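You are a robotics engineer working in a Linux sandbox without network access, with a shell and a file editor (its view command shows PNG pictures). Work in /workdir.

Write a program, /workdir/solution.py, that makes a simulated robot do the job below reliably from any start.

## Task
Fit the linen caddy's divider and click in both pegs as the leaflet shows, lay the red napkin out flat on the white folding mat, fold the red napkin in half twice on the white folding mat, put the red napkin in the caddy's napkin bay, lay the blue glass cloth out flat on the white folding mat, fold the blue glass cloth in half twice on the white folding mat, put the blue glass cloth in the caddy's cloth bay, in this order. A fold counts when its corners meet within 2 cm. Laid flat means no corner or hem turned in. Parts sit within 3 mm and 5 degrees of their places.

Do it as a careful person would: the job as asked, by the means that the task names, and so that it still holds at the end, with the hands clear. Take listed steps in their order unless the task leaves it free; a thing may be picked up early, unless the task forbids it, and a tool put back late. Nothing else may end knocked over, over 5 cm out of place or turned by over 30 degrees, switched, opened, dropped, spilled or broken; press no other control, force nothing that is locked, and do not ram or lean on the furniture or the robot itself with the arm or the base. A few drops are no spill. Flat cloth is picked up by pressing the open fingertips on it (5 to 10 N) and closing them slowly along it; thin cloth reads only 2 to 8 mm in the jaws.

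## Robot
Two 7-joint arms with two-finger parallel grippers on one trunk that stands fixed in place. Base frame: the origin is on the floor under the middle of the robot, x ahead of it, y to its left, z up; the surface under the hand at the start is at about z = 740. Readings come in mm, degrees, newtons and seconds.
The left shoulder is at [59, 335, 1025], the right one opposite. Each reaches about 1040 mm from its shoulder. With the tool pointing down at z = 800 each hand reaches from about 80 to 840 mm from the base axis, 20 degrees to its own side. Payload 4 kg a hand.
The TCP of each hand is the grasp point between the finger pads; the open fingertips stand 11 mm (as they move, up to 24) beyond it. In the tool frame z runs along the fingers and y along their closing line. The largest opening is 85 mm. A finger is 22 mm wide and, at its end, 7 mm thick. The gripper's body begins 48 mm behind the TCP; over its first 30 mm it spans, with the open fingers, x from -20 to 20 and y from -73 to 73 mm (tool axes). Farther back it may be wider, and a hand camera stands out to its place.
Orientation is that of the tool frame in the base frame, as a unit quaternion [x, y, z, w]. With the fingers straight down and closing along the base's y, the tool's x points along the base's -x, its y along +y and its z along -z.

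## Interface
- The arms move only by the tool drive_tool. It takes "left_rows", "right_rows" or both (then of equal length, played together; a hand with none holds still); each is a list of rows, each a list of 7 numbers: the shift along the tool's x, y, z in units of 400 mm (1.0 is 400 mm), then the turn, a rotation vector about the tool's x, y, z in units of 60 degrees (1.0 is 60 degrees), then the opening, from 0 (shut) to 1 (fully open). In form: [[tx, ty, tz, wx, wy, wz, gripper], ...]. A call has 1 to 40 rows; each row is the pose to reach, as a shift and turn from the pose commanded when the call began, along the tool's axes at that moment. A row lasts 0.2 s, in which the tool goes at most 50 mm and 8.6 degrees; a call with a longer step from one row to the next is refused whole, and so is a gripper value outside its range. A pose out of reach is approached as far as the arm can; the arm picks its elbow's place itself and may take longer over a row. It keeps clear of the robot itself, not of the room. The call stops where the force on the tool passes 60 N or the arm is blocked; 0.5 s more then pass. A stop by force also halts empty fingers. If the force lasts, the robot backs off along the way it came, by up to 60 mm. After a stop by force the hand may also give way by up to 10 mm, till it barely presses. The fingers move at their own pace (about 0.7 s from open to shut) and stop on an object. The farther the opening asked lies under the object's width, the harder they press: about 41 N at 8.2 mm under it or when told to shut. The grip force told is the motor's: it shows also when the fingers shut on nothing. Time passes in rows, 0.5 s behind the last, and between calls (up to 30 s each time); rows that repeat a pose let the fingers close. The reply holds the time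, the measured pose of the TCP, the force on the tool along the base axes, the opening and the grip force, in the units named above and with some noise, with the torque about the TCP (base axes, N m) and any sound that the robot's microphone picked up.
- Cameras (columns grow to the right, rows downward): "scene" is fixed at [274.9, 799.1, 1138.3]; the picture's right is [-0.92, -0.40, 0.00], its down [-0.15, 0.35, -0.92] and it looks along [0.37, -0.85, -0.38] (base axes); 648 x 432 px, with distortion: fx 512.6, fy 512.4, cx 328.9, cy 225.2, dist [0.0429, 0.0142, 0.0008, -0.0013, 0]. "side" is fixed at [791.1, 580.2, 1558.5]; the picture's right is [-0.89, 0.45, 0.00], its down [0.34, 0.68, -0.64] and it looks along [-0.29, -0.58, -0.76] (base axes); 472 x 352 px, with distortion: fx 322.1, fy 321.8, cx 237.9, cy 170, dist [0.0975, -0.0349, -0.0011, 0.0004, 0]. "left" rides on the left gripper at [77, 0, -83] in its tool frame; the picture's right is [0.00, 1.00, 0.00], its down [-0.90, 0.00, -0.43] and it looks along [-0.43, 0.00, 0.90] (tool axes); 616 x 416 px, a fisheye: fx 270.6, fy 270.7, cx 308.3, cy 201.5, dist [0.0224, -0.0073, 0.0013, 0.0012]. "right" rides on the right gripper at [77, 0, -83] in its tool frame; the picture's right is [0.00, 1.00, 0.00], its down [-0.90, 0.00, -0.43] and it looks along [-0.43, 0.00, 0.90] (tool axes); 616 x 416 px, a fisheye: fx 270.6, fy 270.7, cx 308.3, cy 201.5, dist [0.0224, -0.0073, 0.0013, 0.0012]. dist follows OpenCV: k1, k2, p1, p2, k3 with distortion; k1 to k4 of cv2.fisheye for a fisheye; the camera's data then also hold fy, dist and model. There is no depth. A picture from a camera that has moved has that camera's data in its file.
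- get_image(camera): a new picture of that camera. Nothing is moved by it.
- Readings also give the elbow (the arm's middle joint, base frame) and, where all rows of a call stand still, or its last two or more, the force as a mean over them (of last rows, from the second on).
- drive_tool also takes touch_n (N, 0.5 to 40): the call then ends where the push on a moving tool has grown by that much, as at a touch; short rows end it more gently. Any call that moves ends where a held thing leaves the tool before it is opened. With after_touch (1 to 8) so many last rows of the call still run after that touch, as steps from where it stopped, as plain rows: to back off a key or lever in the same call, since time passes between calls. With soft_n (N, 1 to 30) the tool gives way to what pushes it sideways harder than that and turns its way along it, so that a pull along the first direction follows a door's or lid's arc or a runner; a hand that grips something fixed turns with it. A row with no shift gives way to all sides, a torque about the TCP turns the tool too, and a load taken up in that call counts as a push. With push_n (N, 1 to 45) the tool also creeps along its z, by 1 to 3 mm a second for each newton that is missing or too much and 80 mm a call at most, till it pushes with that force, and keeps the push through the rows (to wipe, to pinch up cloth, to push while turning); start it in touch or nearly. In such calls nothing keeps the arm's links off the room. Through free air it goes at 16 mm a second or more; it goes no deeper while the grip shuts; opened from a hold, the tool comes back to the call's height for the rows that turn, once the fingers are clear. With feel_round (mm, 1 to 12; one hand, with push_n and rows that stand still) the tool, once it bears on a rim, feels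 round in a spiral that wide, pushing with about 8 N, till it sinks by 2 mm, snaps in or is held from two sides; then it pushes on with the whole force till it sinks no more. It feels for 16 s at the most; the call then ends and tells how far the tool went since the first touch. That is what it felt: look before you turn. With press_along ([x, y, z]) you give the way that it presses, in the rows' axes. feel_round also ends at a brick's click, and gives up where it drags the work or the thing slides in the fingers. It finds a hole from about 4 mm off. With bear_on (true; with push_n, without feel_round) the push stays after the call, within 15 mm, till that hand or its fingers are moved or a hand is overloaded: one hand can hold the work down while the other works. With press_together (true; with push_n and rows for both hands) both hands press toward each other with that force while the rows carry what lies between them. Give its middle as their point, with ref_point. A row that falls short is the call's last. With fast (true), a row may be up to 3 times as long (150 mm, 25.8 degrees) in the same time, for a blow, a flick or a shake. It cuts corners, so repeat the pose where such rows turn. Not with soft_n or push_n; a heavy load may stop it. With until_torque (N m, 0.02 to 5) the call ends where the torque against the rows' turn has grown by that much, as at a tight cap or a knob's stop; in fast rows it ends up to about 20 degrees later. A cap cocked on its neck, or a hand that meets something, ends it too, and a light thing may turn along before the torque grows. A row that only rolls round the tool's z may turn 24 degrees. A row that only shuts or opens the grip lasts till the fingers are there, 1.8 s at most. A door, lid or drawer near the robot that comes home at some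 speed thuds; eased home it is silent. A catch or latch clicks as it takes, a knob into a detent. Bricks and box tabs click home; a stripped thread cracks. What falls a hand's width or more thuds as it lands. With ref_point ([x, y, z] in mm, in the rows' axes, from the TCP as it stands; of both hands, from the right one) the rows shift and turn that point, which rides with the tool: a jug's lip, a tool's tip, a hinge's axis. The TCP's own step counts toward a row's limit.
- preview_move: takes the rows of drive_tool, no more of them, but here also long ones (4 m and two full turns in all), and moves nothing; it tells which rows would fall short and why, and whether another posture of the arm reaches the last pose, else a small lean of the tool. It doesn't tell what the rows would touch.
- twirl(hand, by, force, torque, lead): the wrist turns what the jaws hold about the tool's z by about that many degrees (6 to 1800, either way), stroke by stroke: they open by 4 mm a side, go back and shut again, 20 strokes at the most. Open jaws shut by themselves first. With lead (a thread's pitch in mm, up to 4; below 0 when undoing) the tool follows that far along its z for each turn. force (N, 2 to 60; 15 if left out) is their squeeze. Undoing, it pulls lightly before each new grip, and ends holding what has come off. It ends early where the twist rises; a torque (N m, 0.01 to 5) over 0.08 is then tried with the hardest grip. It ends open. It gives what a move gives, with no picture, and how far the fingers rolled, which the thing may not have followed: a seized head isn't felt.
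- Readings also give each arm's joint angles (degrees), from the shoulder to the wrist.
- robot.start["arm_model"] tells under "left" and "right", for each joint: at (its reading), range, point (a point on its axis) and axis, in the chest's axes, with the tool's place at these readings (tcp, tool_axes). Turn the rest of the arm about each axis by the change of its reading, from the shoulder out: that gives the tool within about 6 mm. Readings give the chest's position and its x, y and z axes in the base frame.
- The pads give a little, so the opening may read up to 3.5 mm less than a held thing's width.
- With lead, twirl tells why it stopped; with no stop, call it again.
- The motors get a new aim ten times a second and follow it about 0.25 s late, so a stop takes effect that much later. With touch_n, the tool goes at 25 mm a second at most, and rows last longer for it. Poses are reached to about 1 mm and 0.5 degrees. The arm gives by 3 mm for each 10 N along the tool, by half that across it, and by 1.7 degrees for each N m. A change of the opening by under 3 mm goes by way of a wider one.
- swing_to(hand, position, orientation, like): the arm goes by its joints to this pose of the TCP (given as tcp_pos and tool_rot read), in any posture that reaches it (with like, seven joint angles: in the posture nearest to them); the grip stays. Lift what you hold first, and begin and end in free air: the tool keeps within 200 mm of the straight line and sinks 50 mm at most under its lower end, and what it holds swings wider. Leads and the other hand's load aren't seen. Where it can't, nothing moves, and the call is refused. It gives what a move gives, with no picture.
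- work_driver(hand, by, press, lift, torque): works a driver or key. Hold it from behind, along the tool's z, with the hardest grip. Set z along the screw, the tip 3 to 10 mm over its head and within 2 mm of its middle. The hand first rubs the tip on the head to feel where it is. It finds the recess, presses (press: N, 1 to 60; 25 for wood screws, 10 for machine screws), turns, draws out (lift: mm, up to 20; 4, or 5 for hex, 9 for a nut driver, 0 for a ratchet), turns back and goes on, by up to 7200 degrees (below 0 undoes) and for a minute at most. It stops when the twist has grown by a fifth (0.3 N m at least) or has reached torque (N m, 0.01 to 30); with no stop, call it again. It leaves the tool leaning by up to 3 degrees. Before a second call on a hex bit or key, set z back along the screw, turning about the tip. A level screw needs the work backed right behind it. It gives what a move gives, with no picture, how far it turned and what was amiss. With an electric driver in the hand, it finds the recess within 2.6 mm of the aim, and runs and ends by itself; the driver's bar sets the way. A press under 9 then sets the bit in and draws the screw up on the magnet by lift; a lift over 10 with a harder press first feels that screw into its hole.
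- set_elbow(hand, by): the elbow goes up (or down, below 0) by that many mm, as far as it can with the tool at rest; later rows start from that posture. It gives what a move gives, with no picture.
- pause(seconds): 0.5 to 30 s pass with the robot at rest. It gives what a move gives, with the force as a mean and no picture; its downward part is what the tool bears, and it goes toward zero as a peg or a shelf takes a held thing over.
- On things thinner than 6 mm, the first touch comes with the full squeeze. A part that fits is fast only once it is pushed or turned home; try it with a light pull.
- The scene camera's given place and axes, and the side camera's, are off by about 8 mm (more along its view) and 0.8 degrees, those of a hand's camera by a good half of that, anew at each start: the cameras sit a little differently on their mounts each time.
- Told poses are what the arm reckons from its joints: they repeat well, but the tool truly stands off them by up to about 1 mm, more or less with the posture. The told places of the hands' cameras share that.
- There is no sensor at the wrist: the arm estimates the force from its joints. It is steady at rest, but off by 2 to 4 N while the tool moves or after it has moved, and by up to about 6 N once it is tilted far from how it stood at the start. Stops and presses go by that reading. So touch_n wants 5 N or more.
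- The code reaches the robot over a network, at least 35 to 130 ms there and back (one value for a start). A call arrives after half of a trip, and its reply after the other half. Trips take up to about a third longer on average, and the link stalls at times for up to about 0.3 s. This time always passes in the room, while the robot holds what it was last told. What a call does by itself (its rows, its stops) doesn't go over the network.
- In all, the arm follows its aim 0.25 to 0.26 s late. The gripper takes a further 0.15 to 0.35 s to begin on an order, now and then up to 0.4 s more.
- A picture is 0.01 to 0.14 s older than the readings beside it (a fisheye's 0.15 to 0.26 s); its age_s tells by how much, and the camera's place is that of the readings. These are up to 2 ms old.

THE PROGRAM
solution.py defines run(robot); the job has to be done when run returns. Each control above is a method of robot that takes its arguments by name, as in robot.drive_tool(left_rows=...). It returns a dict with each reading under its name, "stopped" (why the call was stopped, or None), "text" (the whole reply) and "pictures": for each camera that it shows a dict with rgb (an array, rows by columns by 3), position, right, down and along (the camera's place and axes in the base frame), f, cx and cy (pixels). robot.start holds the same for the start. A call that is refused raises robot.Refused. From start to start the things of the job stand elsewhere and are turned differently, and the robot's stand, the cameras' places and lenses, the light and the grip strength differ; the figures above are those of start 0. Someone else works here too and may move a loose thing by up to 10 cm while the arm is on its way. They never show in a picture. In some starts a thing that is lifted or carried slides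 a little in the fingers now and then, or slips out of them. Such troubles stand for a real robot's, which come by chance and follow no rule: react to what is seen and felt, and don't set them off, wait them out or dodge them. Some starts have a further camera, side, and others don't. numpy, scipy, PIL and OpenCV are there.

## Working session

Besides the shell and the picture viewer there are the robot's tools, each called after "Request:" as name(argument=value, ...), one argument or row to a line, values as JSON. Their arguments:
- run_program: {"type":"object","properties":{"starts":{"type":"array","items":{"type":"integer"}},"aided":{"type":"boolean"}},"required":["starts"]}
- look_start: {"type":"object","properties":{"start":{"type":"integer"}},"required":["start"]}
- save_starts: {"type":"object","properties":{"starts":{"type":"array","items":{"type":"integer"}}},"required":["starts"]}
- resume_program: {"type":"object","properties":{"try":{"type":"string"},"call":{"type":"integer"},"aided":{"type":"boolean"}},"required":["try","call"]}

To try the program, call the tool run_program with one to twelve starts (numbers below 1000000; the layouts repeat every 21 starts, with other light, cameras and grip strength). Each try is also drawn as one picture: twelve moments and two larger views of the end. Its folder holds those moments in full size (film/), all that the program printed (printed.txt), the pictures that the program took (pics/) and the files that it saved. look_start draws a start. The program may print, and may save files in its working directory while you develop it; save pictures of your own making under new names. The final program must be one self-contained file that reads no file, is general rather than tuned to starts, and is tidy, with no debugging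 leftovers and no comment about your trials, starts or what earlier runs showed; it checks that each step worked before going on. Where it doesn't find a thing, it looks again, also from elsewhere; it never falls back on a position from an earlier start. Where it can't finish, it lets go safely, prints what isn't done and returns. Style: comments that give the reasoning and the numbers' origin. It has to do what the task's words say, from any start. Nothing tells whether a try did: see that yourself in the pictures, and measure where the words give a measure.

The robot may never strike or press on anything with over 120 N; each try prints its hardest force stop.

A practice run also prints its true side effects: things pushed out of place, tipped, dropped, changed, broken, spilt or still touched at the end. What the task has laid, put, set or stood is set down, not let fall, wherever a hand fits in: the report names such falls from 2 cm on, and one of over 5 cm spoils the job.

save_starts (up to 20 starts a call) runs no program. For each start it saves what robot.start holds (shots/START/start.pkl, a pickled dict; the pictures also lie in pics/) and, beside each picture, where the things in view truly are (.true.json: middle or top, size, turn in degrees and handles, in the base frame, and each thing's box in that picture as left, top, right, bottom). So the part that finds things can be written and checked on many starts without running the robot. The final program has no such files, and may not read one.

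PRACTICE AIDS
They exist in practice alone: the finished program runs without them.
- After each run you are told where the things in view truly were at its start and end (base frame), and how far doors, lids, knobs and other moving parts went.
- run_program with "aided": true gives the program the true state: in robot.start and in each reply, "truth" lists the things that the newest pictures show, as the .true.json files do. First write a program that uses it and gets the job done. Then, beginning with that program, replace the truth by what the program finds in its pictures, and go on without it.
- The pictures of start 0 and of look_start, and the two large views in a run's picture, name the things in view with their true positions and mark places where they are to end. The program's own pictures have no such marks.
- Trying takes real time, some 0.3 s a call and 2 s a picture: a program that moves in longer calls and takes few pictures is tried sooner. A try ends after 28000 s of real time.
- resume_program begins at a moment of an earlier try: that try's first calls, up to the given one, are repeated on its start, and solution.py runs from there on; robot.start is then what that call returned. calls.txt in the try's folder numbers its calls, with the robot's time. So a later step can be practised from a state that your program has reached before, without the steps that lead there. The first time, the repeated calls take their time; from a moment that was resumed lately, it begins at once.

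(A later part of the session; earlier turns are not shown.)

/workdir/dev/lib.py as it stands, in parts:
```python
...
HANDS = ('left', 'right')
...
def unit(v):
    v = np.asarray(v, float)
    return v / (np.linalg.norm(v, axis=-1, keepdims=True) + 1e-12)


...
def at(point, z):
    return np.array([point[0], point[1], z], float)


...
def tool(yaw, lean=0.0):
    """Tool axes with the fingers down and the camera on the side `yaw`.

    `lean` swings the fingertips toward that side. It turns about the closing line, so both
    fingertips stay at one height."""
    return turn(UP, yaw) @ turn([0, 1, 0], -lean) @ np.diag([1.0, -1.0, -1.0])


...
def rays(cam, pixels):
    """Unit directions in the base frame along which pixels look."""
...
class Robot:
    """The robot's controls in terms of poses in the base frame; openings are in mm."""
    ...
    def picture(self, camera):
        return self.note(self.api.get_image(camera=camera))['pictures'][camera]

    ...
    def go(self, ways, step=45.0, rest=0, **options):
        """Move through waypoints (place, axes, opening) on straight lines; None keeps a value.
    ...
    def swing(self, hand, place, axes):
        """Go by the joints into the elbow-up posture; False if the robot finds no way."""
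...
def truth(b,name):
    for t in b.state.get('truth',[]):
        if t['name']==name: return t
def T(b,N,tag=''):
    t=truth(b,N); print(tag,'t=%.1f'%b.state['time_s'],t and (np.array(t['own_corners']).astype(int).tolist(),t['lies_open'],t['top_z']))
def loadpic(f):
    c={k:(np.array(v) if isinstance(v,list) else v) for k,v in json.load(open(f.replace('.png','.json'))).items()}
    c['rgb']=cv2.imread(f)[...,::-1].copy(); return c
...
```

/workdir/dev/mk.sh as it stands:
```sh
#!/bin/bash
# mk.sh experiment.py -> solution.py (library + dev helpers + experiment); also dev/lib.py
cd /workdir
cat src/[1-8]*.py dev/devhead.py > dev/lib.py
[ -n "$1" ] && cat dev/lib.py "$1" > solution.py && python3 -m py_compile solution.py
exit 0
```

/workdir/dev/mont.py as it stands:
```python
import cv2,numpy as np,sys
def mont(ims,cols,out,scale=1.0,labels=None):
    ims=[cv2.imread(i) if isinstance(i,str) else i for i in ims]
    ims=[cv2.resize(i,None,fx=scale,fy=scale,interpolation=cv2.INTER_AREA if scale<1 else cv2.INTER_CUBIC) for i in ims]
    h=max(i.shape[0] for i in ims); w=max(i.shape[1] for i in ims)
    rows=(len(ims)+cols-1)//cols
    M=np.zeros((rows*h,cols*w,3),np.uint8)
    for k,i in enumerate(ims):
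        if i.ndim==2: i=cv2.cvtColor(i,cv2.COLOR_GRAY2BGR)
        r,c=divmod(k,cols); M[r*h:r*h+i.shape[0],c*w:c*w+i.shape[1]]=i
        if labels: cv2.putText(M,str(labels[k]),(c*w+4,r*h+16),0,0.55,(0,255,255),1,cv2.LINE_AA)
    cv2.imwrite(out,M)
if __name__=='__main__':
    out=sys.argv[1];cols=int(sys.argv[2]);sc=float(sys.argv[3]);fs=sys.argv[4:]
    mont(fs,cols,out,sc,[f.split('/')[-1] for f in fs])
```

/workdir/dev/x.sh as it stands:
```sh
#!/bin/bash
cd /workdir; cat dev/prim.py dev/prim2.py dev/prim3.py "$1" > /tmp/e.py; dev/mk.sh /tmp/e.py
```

View /workdir/view/a.png

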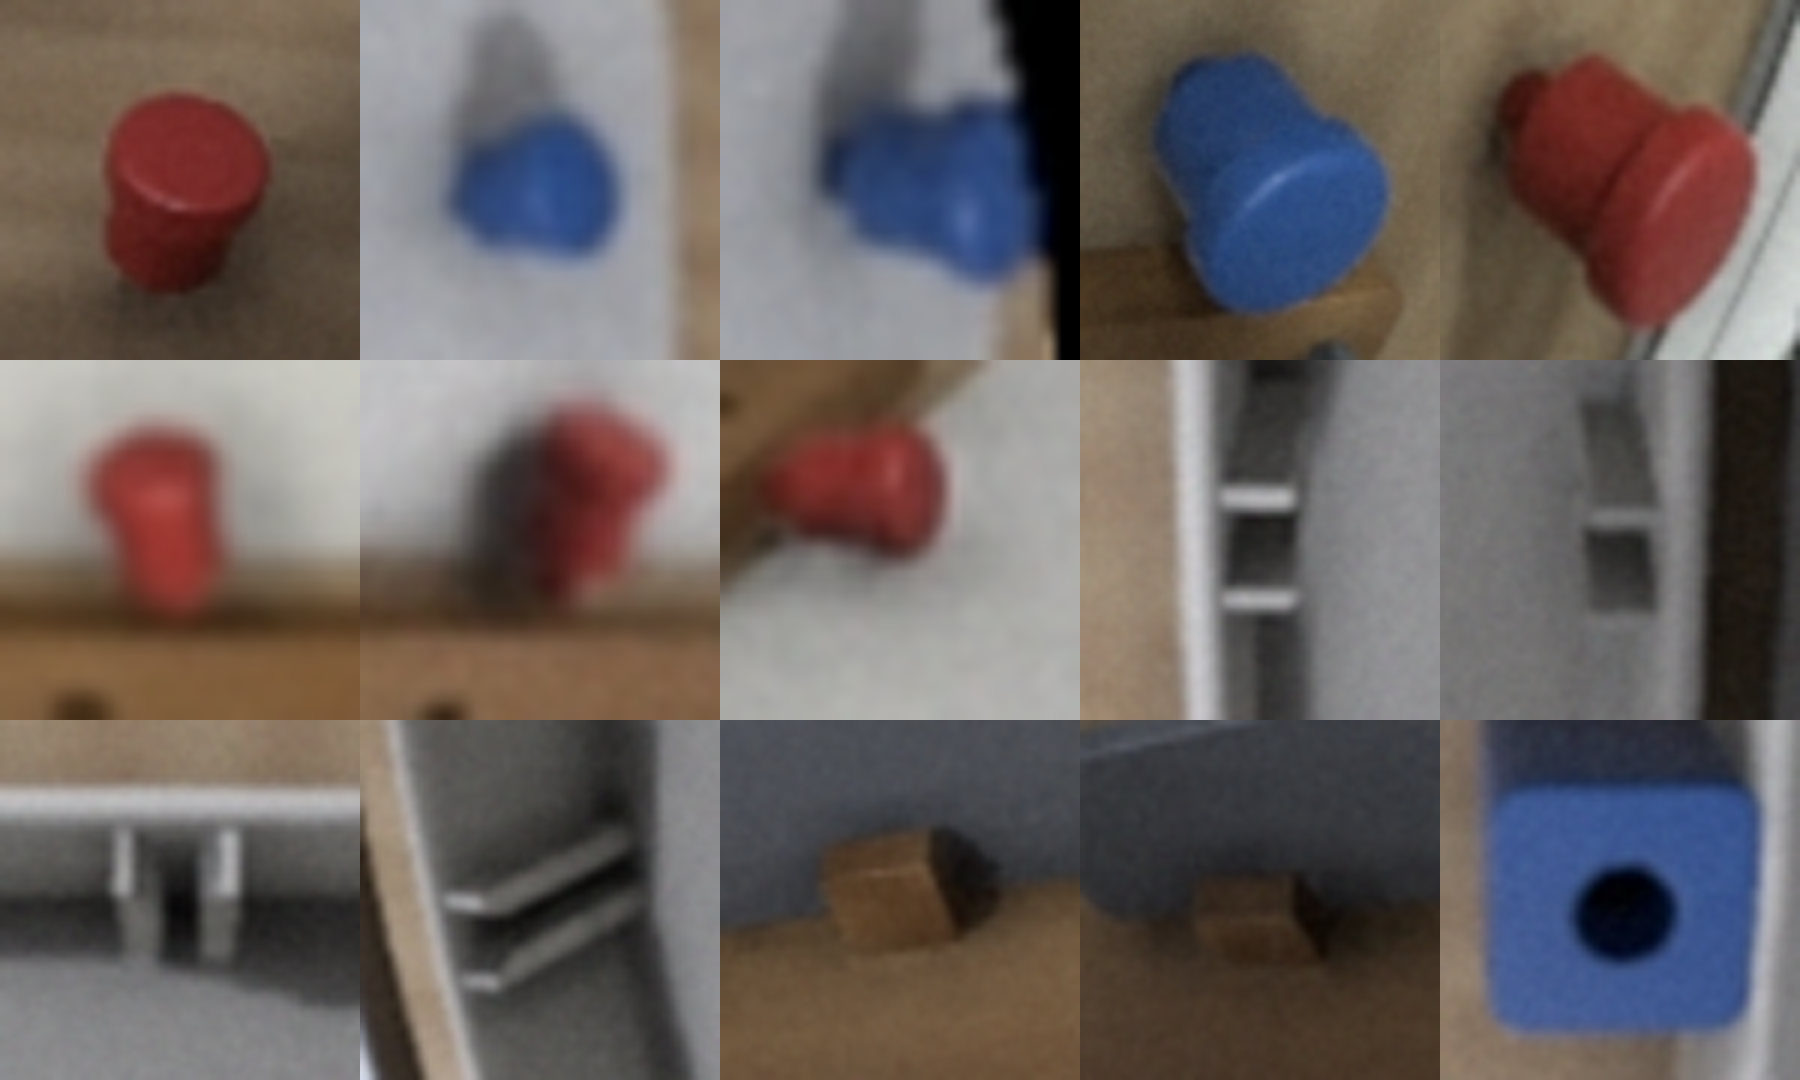

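```bash
cd /workdir; python3 -c "import cv2; print(cv2.__version__, hasattr(cv2,'SIFT_create'))"; cat runs/023_start0/pics/005_left.json; echo; cat > dev/cal.py <<'E'
import sys,glob; sys.path.insert(0,'/workdir/dev')
from lib import *
print=_print if '_print' in dir() else __builtins__.print
def frame(c): return np.array([c['right'],c['down'],c['along']]).T
def corrected(c,x):
    F=frame(c); G=F@Rotation.from_rotvec(np.radians(x[3:])).as_matrix()
    return dict(c,position=c['position']+F@x[:3],right=G[:,0],down=G[:,1],along=G[:,2])
def feats(c):
    g=cv2.cvtColor(c['rgb'],cv2.COLOR_RGB2GRAY); h,w=g.shape; v,u=np.mgrid[:h,:w]
    m=((np.hypot(u-c['cx'],v-c['cy'])<285)&(v<250)|(np.hypot(u-c['cx'],v-c['cy'])<285)&(abs(u-c['cx'])<80)&(v<330)).astype(np.uint8)
    k,d=cv2.SIFT_create(contrastThreshold=0.015).detectAndCompute(g,m)
    return np.array([p.pt for p in k]),d
def calib(cs):
    F=[feats(c) for c in cs]; pairs=[]
    for i in range(len(cs)):
        for j in range(i):
            mm=[a for a,b in cv2.BFMatcher().knnMatch(F[i][1],F[j][1],k=2) if a.distance<0.8*b.distance]
            if mm: pairs.append((i,j,F[i][0][[a.queryIdx for a in mm]],F[j][0][[a.trainIdx for a in mm]]))
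    def res(x,pairs):
        C=[corrected(c,x) for c in cs]; out=[]
        for i,j,a,b in pairs:
            ra,rb=rays(C[i],a),rays(C[j],b); t=unit(C[j]['position']-C[i]['position'])
            out.append(np.cross(ra,rb)@t/np.sqrt((np.cross(t,ra)**2).sum(1)+(np.cross(t,rb)**2).sum(1))*270)
        return out
    x=np.zeros(6)
    for lim in (8,3,1.5,1):
        keep=[(i,j,a[abs(r)<lim],b[abs(r)<lim]) for (i,j,a,b),r in zip(pairs,res(x,pairs)) if (abs(r)<lim).any()]
        s=optimize.least_squares(lambda x:np.r_[np.concatenate(res(x,keep))/0.3,x/[4,4,4,.4,.4,.4]],x,loss='soft_l1'); x=s.x
    r=np.concatenate(res(x,keep)); sd=np.sqrt(np.diag(np.linalg.inv(s.jac.T@s.jac)))
    return x,sd,len(r),r.std()
if __name__=='__main__':
    np.set_printoptions(precision=2)
    for h in HANDS:
        fs=sorted(glob.glob('runs/023_start0/pics/0*_%s.png'%h)); fs=[f for f in fs if '/000_' not in f or True]
        cs=[loadpic(f) for f in fs]; print([f[-13:] for f in fs]); t=time.time(); print(h,*calib(cs),time.time()-t)
        print(h,*calib(cs[1:]))
        print(h,*calib(cs[1:4]))
        print(h,*calib(cs[:3]))
E
python3 dev/cal.py
```

```text
4.12.0 True
{"position": [533.3, 228.6, 1150.3], "right": [-0.0019, -1.0, -0.005], "down": [-0.9835, 0.0011, 0.1805], "along": [-0.1805, 0.0052, -0.9835], "f": 270.6, "cx": 308.3, "cy": 201.5, "fy": 270.7, "dist": [0.0224, -0.0073, 0.0013, 0.0012], "model": "fisheye", "age_s": 0.197}
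['/000_left.png', '/005_left.png', '/022_left.png', '/025_left.png', '/027_left.png', '/029_left.png', '/032_left.png', '/034_left.png']
left [ 2.88 -5.    0.64 -0.26 -0.31 -0.16] [0.09 0.09 0.2  0.01 0.01 0.01] 719 0.37725837997464634 1.1200852394104004
left [ 0.48 -5.28  8.48 -0.37 -0.2  -0.13] [0.64 0.1  2.44 0.03 0.02 0.01] 482 0.3980441014335335
left [-0.25 -1.2   0.61 -0.16 -0.18 -0.28] [4.01 4.2  4.   0.09 0.05 0.1 ] 148 0.3809769910556754
left [ 4.2  -2.58 -4.76 -0.13 -0.6   0.53] [0.4  1.63 3.96 0.07 0.08 0.21] 226 0.301348892100491
['000_right.png', '006_right.png', '009_right.png', '012_right.png', '014_right.png', '018_right.png']
right [ 1.43  0.02 10.89  0.1  -0.21 -0.23] [0.26 0.42 0.62 0.06 0.03 0.05] 88 0.44122198387235984 0.6521844863891602
right [ 1.4  -0.23 10.1   0.02 -0.16 -0.3 ] [0.36 0.63 1.14 0.07 0.05 0.06] 62 0.43008262260695085
right [-0.92 -3.05  4.4   0.13  0.09 -0.49] [0.24 1.35 1.52 0.11 0.05 0.09] 28 0.29186340369760905
right [-7.49 -7.3  16.67  0.62 -0.04  0.41] [2.65 2.29 3.37 0.13 0.11 0.26] 28 0.45090535959500316
```

```bash
cd /workdir; cat > dev/e20.py <<'E'
def run(robot):
    b=Robot(robot); t0=time.time()
    C={'left':np.array([480,200,1010.]),'right':np.array([480,-230,1010.])}
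    for h in HANDS:
        if not b.swing(h,C[h],tool(0,15)): print('no swing',h)
    for yaw,lean in ((80,40),(-80,40),(0,15)):
        b.go({h:[(C[h],tool(yaw,lean),85)] for h in HANDS},rest=1)
        for h in HANDS: b.picture(h)
    json.dump(b.state['truth'],open('truth.json','w'))
    m=np.array(truth(b,'white folding mat')['top']); d=truth(b,'caddy divider') or [t for t in robot.start['truth'] if t['name']=='caddy divider'][0]; d=np.array(d['centre'])
    b.go({'left':[(m+[20,370,170],tool(0,15),None)],'right':[(at(d+[-130,0,0],900),tool(0,40),None)]},rest=1); b.picture('left'); b.picture('right')
    b.go({'left':[(np.array([400,420,1050.]),tool(0,15),None)],'right':[(at(d+[-70,-20,0],880),tool(90,40),None)]},rest=1); b.picture('right')
    b.go({'right':[(m+[39,288,90],tool(90,35),None)]},rest=1); b.picture('right')
    print(time.time()-t0, b.state['time_s'])
E
dev/x.sh dev/e20.py
```

```text
(no output)
```

Request:
run_program(
  starts=[1,5,11,14,15,16],
  aided=true,
)

```text
start 1: the program ran to its end; ended at 37 s after 18 calls; force stops 0; side effects: none; picture: runs/024_start1/film.png
truly, at the start (base frame, mm): caddy divider middle [625.0, -135.0, 779.0], turned -90.0 degrees; red marker peg middle [500.0, -258.0, 756.0], turned -87.0 degrees; blue marker peg middle [430.0, -168.0, 756.0], turned 79.0 degrees; red napkin middle [348.0, -428.0, 759.0], its own corners [[370.0, -440.0, 741.0], [273.0, -348.0, 741.0], [267.0, -392.0, 741.0], [342.0, -476.0, 741.0]], 25% lying open; white folding mat top [398.0, -135.0, 742.0], turned 90.0 degrees; caddy's napkin bay top [339.0, 153.0, 744.0], turned 90.0 degrees; blue glass cloth middle [491.0, -562.0, 762.0], its own corners [[421.0, -561.0, 743.0], [461.0, -624.0, 741.0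], [543.0, -614.0, 741.0], [477.0, -540.0, 741.0]], 23% lying open; caddy's cloth bay top [535.0, 153.0, 744.0], turned 90.0 degrees; linen caddy middle [437.0, 166.0, 760.0], turned 0.0 degrees; parts holder middle [608.0, -135.0, 754.0], turned -90.0 degrees; leaflet middle [778.0, -20.0, 873.0], turned -98.0 degrees
truly, at the end (base frame, mm): caddy divider middle [625.0, -135.0, 779.0], turned -90.0 degrees; red marker peg middle [500.0, -258.0, 756.0], turned -87.0 degrees; blue marker peg middle [430.0, -168.0, 756.0], turned 79.0 degrees; red napkin middle [348.0, -428.0, 759.0], its own corners [[370.0, -440.0, 741.0], [273.0, -348.0, 741.0], [267.0, -392.0, 741.0], [342.0, -476.0, 741.0]], 25% lying open; white folding mat top [398.0, -135.0, 742.0], turned 90.0 degrees; caddy's napkin bay top [339.0, 153.0, 744.0], turned 90.0 degrees; blue glass cloth middle [491.0, -562.0, 762.0], its own corners [[421.0, -561.0, 743.0], [461.0, -624.0, 741.0], [543.0, -614.0, 741.0], [477.0, -540.0, 741.0]], 23% lying open; caddy's cloth bay top [535.0, 153.0, 744.0], turned 90.0 degrees; linen caddy middle [437.0, 166.0, 760.0], turned 0.0 degrees; test strip case middle [464.0, 445.0, 748.0], turned 5.0 degrees; descaler carton middle [339.0, 440.0, 749.0], turned -4.0 degrees; brown mailer right inner wall middle [362.0, 552.0, 741.0], turned to 0.0 degrees (shut 90.0, open 0.0); parts holder middle [608.0, -135.0, 754.0], turned -90.0 degrees; brown mailer right wall top middle [362.0, 589.0, 741.0], turned to 0.0 degrees (shut 90.0, open 0.0); leaflet middle [778.0, -20.0, 873.0], turned -98.0 degrees; brown mailer right outer wall middle [362.0, 627.0, 741.0], turned to -0.0 degrees (shut 90.0, open 0.0)
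truly, parts that move: brown mailer right inner wall turns from 90 (shut) to 0 (open) degrees: 0 at the start, 0 to 0 on the way, 0 at the end; brown mailer right wall top turns from 90 (shut) to 0 (open) degrees: 0 at the start, 0 to 0 on the way, 0 at the end; brown mailer right outer wall turns from 90 (shut) to 0 (open) degrees: -0 at the start, -0 to -0 on the way, -0 at the end

start 5: the program ran to its end; ended at 36 s after 18 calls; force stops 0; side effects: none; picture: runs/024_start5/film.png
truly, at the start (base frame, mm): caddy divider middle [771.0, -146.0, 779.0], turned -90.0 degrees; red marker peg middle [860.0, -223.0, 754.0], turned 11.0 degrees; blue marker peg middle [665.0, -257.0, 756.0], turned -57.0 degrees; red napkin middle [498.0, -478.0, 759.0], its own corners [[520.0, -490.0, 741.0], [423.0, -398.0, 741.0], [417.0, -442.0, 741.0], [492.0, -526.0, 741.0]], 25% lying open; white folding mat top [548.0, -185.0, 742.0], turned 90.0 degrees; caddy's napkin bay top [489.0, 103.0, 744.0], turned 90.0 degrees; blue glass cloth middle [641.0, -612.0, 762.0], its own corners [[571.0, -611.0, 743.0], [611.0, -674.0, 741.0], [693.0, -664.0, 741.0], [627.0, -590.0, 741.0]], 23% lying open; caddy's cloth bay top [685.0, 103.0, 744.0], turned 90.0 degrees; linen caddy middle [587.0, 116.0, 760.0], turned 0.0 degrees; parts holder middle [754.0, -146.0, 754.0], turned -90.0 degrees
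truly, at the end (base frame, mm): caddy divider middle [771.0, -146.0, 779.0], turned -90.0 degrees; red marker peg middle [860.0, -223.0, 754.0], turned 11.0 degrees; blue marker peg middle [665.0, -257.0, 756.0], turned -57.0 degrees; red napkin middle [498.0, -478.0, 759.0], its own corners [[520.0, -490.0, 741.0], [423.0, -398.0, 741.0], [417.0, -442.0, 741.0], [492.0, -526.0, 741.0]], 25% lying open; white folding mat top [548.0, -185.0, 742.0], turned 90.0 degrees; caddy's napkin bay top [489.0, 103.0, 744.0], turned 90.0 degrees; blue glass cloth middle [641.0, -612.0, 762.0], its own corners [[571.0, -611.0, 743.0], [611.0, -674.0, 741.0], [693.0, -664.0, 741.0], [627.0, -590.0, 741.0]], 23% lying open; caddy's cloth bay top [685.0, 103.0, 744.0], turned 90.0 degrees; linen caddy middle [587.0, 116.0, 760.0], turned 0.0 degrees; test strip case middle [614.0, 395.0, 748.0], turned 5.0 degrees; parts holder middle [754.0, -146.0, 754.0], turned -90.0 degrees; descaler carton middle [489.0, 390.0, 749.0], turned -4.0 degrees; brown mailer right inner wall middle [512.0, 502.0, 741.0], turned to 0.0 degrees (shut 90.0, open 0.0); brown mailer right wall top middle [512.0, 539.0, 741.0], turned to 0.0 degrees (shut 90.0, open 0.0); brown mailer right front ear middle [425.0, 591.0, 741.0], turned to -0.0 degrees (shut 90.0, open 0.0); brown mailer right outer wall middle [512.0, 577.0, 741.0], turned to -0.0 degrees (shut 90.0, open 0.0)
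truly, parts that move: brown mailer right inner wall turns from 90 (shut) to 0 (open) degrees: 0 at the start, 0 to 0 on the way, 0 at the end; brown mailer right wall top turns from 90 (shut) to 0 (open) degrees: 0 at the start, 0 to 0 on the way, 0 at the end; brown mailer right outer wall turns from 90 (shut) to 0 (open) degrees: -0 at the start, -0 to -0 on the way, -0 at the end; brown mailer right front ear turns from 90 (shut) to 0 (open) degrees: -0 at the start, -0 to -0 on the way, -0 at the end

start 11: the program ran to its end; ended at 37 s after 18 calls; force stops 0; side effects: none; picture: runs/024_start11/film.png
truly, at the start (base frame, mm): caddy divider middle [825.0, -35.0, 779.0], turned -90.0 degrees; red marker peg middle [662.0, -164.0, 756.0], turned -58.0 degrees; blue marker peg middle [897.0, 54.0, 754.0], turned -162.0 degrees; red napkin middle [548.0, -328.0, 759.0], its own corners [[570.0, -340.0, 741.0], [473.0, -248.0, 741.0], [467.0, -292.0, 741.0], [542.0, -376.0, 741.0]], 25% lying open; white folding mat top [598.0, -35.0, 742.0], turned 90.0 degrees; caddy's napkin bay top [539.0, 253.0, 744.0], turned 90.0 degrees; blue glass cloth middle [691.0, -461.0, 762.0], its own corners [[621.0, -461.0, 743.0], [661.0, -524.0, 741.0], [743.0, -514.0, 741.0], [677.0, -440.0, 741.0]], 23% lying open; caddy's cloth bay top [735.0, 253.0, 744.0], turned 90.0 degrees; descaler carton middle [539.0, 540.0, 749.0], turned -4.0 degrees; brown mailer right inner wall middle [562.0, 652.0, 741.0], turned to 0.0 degrees (shut 90.0, open 0.0); brown mailer right wall top middle [562.0, 689.0, 741.0], turned to 0.0 degrees (shut 90.0, open 0.0); brown mailer right front ear middle [475.0, 741.0, 741.0], turned to -0.0 degrees (shut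 90.0, open 0.0); brown mailer right outer wall middle [562.0, 727.0, 741.0], turned to -0.0 degrees (shut 90.0, open 0.0); test strip case middle [664.0, 545.0, 748.0], turned 5.0 degrees; brown mailer right back ear middle [649.0, 741.0, 741.0], turned to 0.0 degrees (shut 90.0, open 0.0); brown mailer front wall middle [473.0, 860.0, 741.0], turned to 0.0 degrees (shut 90.0, open 0.0)
truly, at the end (base frame, mm): caddy divider middle [825.0, -35.0, 779.0], turned -90.0 degrees; red marker peg middle [662.0, -164.0, 756.0], turned -58.0 degrees; blue marker peg middle [897.0, 54.0, 754.0], turned -162.0 degrees; red napkin middle [548.0, -328.0, 759.0], its own corners [[570.0, -340.0, 741.0], [473.0, -248.0, 741.0], [467.0, -292.0, 741.0], [542.0, -376.0, 741.0]], 25% lying open; white folding mat top [598.0, -35.0, 742.0], turned 90.0 degrees; caddy's napkin bay top [539.0, 253.0, 744.0], turned 90.0 degrees; blue glass cloth middle [691.0, -461.0, 762.0], its own corners [[621.0, -461.0, 743.0], [661.0, -524.0, 741.0], [743.0, -514.0, 741.0], [677.0, -440.0, 741.0]], 23% lying open; caddy's cloth bay top [735.0, 253.0, 744.0], turned 90.0 degrees; linen caddy middle [637.0, 266.0, 760.0], turned 0.0 degrees; test strip case middle [664.0, 545.0, 748.0], turned 5.0 degrees; descaler carton middle [539.0, 540.0, 749.0], turned -4.0 degrees; parts holder middle [808.0, -35.0, 754.0], turned -90.0 degrees; brown mailer right inner wall middle [562.0, 652.0, 741.0], turned to 0.0 degrees (shut 90.0, open 0.0); leaflet middle [1036.0, 90.0, 873.0], turned -87.0 degrees; brown mailer right wall top middle [562.0, 689.0, 741.0], turned to 0.0 degrees (shut 90.0, open 0.0)
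truly, parts that move: brown mailer right inner wall turns from 90 (shut) to 0 (open) degrees: 0 at the start, 0 to 0 on the way, 0 at the end; brown mailer right wall top turns from 90 (shut) to 0 (open) degrees: 0 at the start, 0 to 0 on the way, 0 at the end; brown mailer right front ear turns from 90 (shut) to 0 (open) degrees: -0 at the start, -0 to -0 on the way, -0 at the end; brown mailer right outer wall turns from 90 (shut) to 0 (open) degrees: -0 at the start, -0 to -0 on the way, -0 at the end; brown mailer right back ear turns from 90 (shut) to 0 (open) degrees: 0 at the start, 0 to 0 on the way, 0 at the end; brown mailer front wall turns from 90 (shut) to 0 (open) degrees: 0 at the start, 0 to 0 on the way, 0 at the end

start 14: the program ran to its end; ended at 36 s after 18 calls; force stops 0; side effects: none; picture: runs/024_start14/film.png
truly, at the start (base frame, mm): caddy divider middle [784.0, 15.0, 779.0], turned -98.0 degrees; red marker peg middle [648.0, -79.0, 756.0], turned -107.0 degrees; blue marker peg middle [809.0, -179.0, 754.0], turned 153.0 degrees; red napkin middle [498.0, -328.0, 759.0], its own corners [[520.0, -340.0, 741.0], [423.0, -248.0, 741.0], [417.0, -292.0, 741.0], [492.0, -376.0, 741.0]], 25% lying open; white folding mat top [548.0, -35.0, 742.0], turned 90.0 degrees; caddy's napkin bay top [489.0, 253.0, 744.0], turned 90.0 degrees; blue glass cloth middle [641.0, -462.0, 762.0], its own corners [[571.0, -461.0, 743.0], [611.0, -524.0, 741.0], [693.0, -514.0, 741.0], [627.0, -440.0, 741.0]], 23% lying open; caddy's cloth bay top [685.0, 253.0, 744.0], turned 90.0 degrees; linen caddy middle [587.0, 266.0, 760.0], turned 0.0 degrees
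truly, at the end (base frame, mm): caddy divider middle [784.0, 15.0, 779.0], turned -98.0 degrees; red marker peg middle [648.0, -79.0, 756.0], turned -107.0 degrees; blue marker peg middle [809.0, -179.0, 754.0], turned 153.0 degrees; red napkin middle [498.0, -328.0, 759.0], its own corners [[520.0, -340.0, 741.0], [423.0, -248.0, 741.0], [417.0, -292.0, 741.0], [492.0, -376.0, 741.0]], 25% lying open; white folding mat top [548.0, -35.0, 742.0], turned 90.0 degrees; caddy's napkin bay top [489.0, 253.0, 744.0], turned 90.0 degrees; blue glass cloth middle [641.0, -462.0, 762.0], its own corners [[571.0, -461.0, 743.0], [611.0, -524.0, 741.0], [693.0, -514.0, 741.0], [627.0, -440.0, 741.0]], 23% lying open; caddy's cloth bay top [685.0, 253.0, 744.0], turned 90.0 degrees; linen caddy middle [587.0, 266.0, 760.0], turned 0.0 degrees; test strip case middle [614.0, 545.0, 748.0], turned 5.0 degrees; parts holder middle [767.0, 17.0, 754.0], turned -98.0 degrees; descaler carton middle [489.0, 540.0, 749.0], turned -4.0 degrees; brown mailer right inner wall middle [512.0, 652.0, 741.0], turned to 0.0 degrees (shut 90.0, open 0.0); brown mailer right wall top middle [512.0, 689.0, 741.0], turned to 0.0 degrees (shut 90.0, open 0.0); leaflet middle [993.0, 50.0, 873.0], turned -94.0 degrees; brown mailer right front ear middle [425.0, 741.0, 741.0], turned to -0.0 degrees (shut 90.0, open 0.0)
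truly, parts that move: brown mailer right inner wall turns from 90 (shut) to 0 (open) degrees: 0 at the start, 0 to 0 on the way, 0 at the end; brown mailer right wall top turns from 90 (shut) to 0 (open) degrees: 0 at the start, 0 to 0 on the way, 0 at the end; brown mailer right outer wall turns from 90 (shut) to 0 (open) degrees: -0 at the start, -0 to -0 on the way, -0 at the end; brown mailer right front ear turns from 90 (shut) to 0 (open) degrees: -0 at the start, -0 to -0 on the way, -0 at the end

start 15: the program ran to its end; ended at 38 s after 18 calls; force stops 0; side effects: none; picture: runs/024_start15/film.png
truly, at the start (base frame, mm): caddy divider middle [675.0, -35.0, 779.0], turned -90.0 degrees; red marker peg middle [609.0, -55.0, 752.0], turned 92.0 degrees; blue marker peg middle [685.0, -233.0, 754.0], turned -25.0 degrees; red napkin middle [398.0, -328.0, 759.0], its own corners [[420.0, -340.0, 741.0], [323.0, -248.0, 741.0], [317.0, -292.0, 741.0], [392.0, -376.0, 741.0]], 25% lying open; white folding mat top [448.0, -35.0, 742.0], turned 90.0 degrees; caddy's napkin bay top [389.0, 253.0, 744.0], turned 90.0 degrees; blue glass cloth middle [541.0, -462.0, 762.0], its own corners [[471.0, -461.0, 743.0], [511.0, -524.0, 741.0], [593.0, -514.0, 741.0], [527.0, -440.0, 741.0]], 23% lying open; caddy's cloth bay top [585.0, 253.0, 744.0], turned 90.0 degrees; linen caddy middle [487.0, 266.0, 760.0], turned 0.0 degrees; parts holder middle [658.0, -35.0, 754.0], turned -90.0 degrees
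truly, at the end (base frame, mm): caddy divider middle [675.0, -35.0, 779.0], turned -90.0 degrees; red marker peg middle [609.0, -55.0, 752.0], turned 92.0 degrees; blue marker peg middle [685.0, -233.0, 754.0], turned -25.0 degrees; red napkin middle [398.0, -328.0, 759.0], its own corners [[420.0, -340.0, 741.0], [323.0, -248.0, 741.0], [317.0, -292.0, 741.0], [392.0, -376.0, 741.0]], 25% lying open; white folding mat top [448.0, -35.0, 742.0], turned 90.0 degrees; caddy's napkin bay top [389.0, 253.0, 744.0], turned 90.0 degrees; blue glass cloth middle [541.0, -462.0, 762.0], its own corners [[471.0, -461.0, 743.0], [511.0, -524.0, 741.0], [593.0, -514.0, 741.0], [527.0, -440.0, 741.0]], 23% lying open; caddy's cloth bay top [585.0, 253.0, 744.0], turned 90.0 degrees; linen caddy middle [487.0, 266.0, 760.0], turned 0.0 degrees; test strip case middle [514.0, 545.0, 748.0], turned 5.0 degrees; descaler carton middle [389.0, 540.0, 749.0], turned -4.0 degrees; parts holder middle [658.0, -35.0, 754.0], turned -90.0 degrees; brown mailer right inner wall middle [412.0, 652.0, 741.0], turned to 0.0 degrees (shut 90.0, open 0.0); brown mailer right wall top middle [412.0, 689.0, 741.0], turned to 0.0 degrees (shut 90.0, open 0.0); brown mailer right outer wall middle [412.0, 727.0, 741.0], turned to -0.0 degrees (shut 90.0, open 0.0)
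truly, parts that move: brown mailer right inner wall turns from 90 (shut) to 0 (open) degrees: 0 at the start, 0 to 0 on the way, 0 at the end; brown mailer right wall top turns from 90 (shut) to 0 (open) degrees: 0 at the start, 0 to 0 on the way, 0 at the end; brown mailer right outer wall turns from 90 (shut) to 0 (open) degrees: -0 at the start, -0 to -0 on the way, -0 at the end

start 16: the program ran to its end; ended at 38 s after 18 calls; force stops 0; side effects: none; picture: runs/024_start16/film.png
truly, at the start (base frame, mm): caddy divider middle [674.0, 15.0, 779.0], turned -90.0 degrees; red marker peg middle [752.0, -23.0, 754.0], turned -85.0 degrees; blue marker peg middle [514.0, -17.0, 756.0], turned -7.0 degrees; red napkin middle [398.0, -278.0, 759.0], its own corners [[420.0, -290.0, 741.0], [323.0, -198.0, 741.0], [317.0, -242.0, 741.0], [392.0, -326.0, 741.0]], 25% lying open; white folding mat top [447.0, 15.0, 742.0], turned 90.0 degrees; caddy's napkin bay top [389.0, 303.0, 744.0], turned 90.0 degrees; blue glass cloth middle [541.0, -412.0, 762.0], its own corners [[471.0, -411.0, 743.0], [511.0, -474.0, 741.0], [593.0, -464.0, 741.0], [527.0, -390.0, 741.0]], 23% lying open; caddy's cloth bay top [585.0, 303.0, 744.0], turned 90.0 degrees; parts holder middle [657.0, 15.0, 754.0], turned -90.0 degrees; linen caddy middle [487.0, 316.0, 760.0], turned 0.0 degrees; leaflet middle [922.0, 166.0, 873.0], turned -87.0 degrees
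truly, at the end (base frame, mm): caddy divider middle [674.0, 15.0, 779.0], turned -90.0 degrees; red marker peg middle [752.0, -23.0, 754.0], turned -85.0 degrees; blue marker peg middle [514.0, -17.0, 756.0], turned -7.0 degrees; red napkin middle [398.0, -278.0, 759.0], its own corners [[420.0, -290.0, 741.0], [323.0, -198.0, 741.0], [317.0, -242.0, 741.0], [392.0, -326.0, 741.0]], 25% lying open; white folding mat top [447.0, 15.0, 742.0], turned 90.0 degrees; caddy's napkin bay top [389.0, 303.0, 744.0], turned 90.0 degrees; blue glass cloth middle [541.0, -412.0, 762.0], its own corners [[471.0, -411.0, 743.0], [511.0, -474.0, 741.0], [593.0, -464.0, 741.0], [527.0, -390.0, 741.0]], 23% lying open; caddy's cloth bay top [585.0, 303.0, 744.0], turned 90.0 degrees; linen caddy middle [487.0, 316.0, 760.0], turned 0.0 degrees; test strip case middle [514.0, 595.0, 748.0], turned 5.0 degrees; descaler carton middle [389.0, 590.0, 749.0], turned -4.0 degrees; parts holder middle [657.0, 15.0, 754.0], turned -90.0 degrees; brown mailer right inner wall middle [412.0, 702.0, 741.0], turned to 0.0 degrees (shut 90.0, open 0.0); brown mailer right wall top middle [412.0, 739.0, 741.0], turned to 0.0 degrees (shut 90.0, open 0.0); leaflet middle [922.0, 166.0, 873.0], turned -87.0 degrees
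truly, parts that move: brown mailer right inner wall turns from 90 (shut) to 0 (open) degrees: 0 at the start, 0 to 0 on the way, 0 at the end; brown mailer right wall top turns from 90 (shut) to 0 (open) degrees: 0 at the start, 0 to 0 on the way, 0 at the end; brown mailer right outer wall turns from 90 (shut) to 0 (open) degrees: -0 at the start, -0 to -0 on the way, -0 at the end
```

```bash
cd /workdir
for s in 1 5 11 14 15 16; do cat runs/024_start$s/log.txt; done; ls runs/024_start1/pics; python3 dev/mont.py view/a.png 6 0.5 $(for s in 1 5 11 14 15 16; do ls runs/024_start$s/pics/*.png | grep -v /000_ | sed -n '5,10p'; done)
```

```text
39.67038345336914 36.9
38.08835744857788 35.7
40.01994466781616 37.0
40.292271852493286 36.2
40.44753170013428 37.7
39.04086422920227 38.2
000_left.json
000_left.png
000_right.json
000_right.png
000_scene.json
000_scene.png
000_side.json
000_side.png
006_left.json
006_left.png
007_right.json
007_right.png
010_left.json
010_left.png
011_right.json
011_right.png
013_left.json
013_left.png
014_right.json
014_right.png
017_left.json
017_left.png
018_right.json
018_right.png
020_right.json
020_right.png
023_right.json
023_right.png
```

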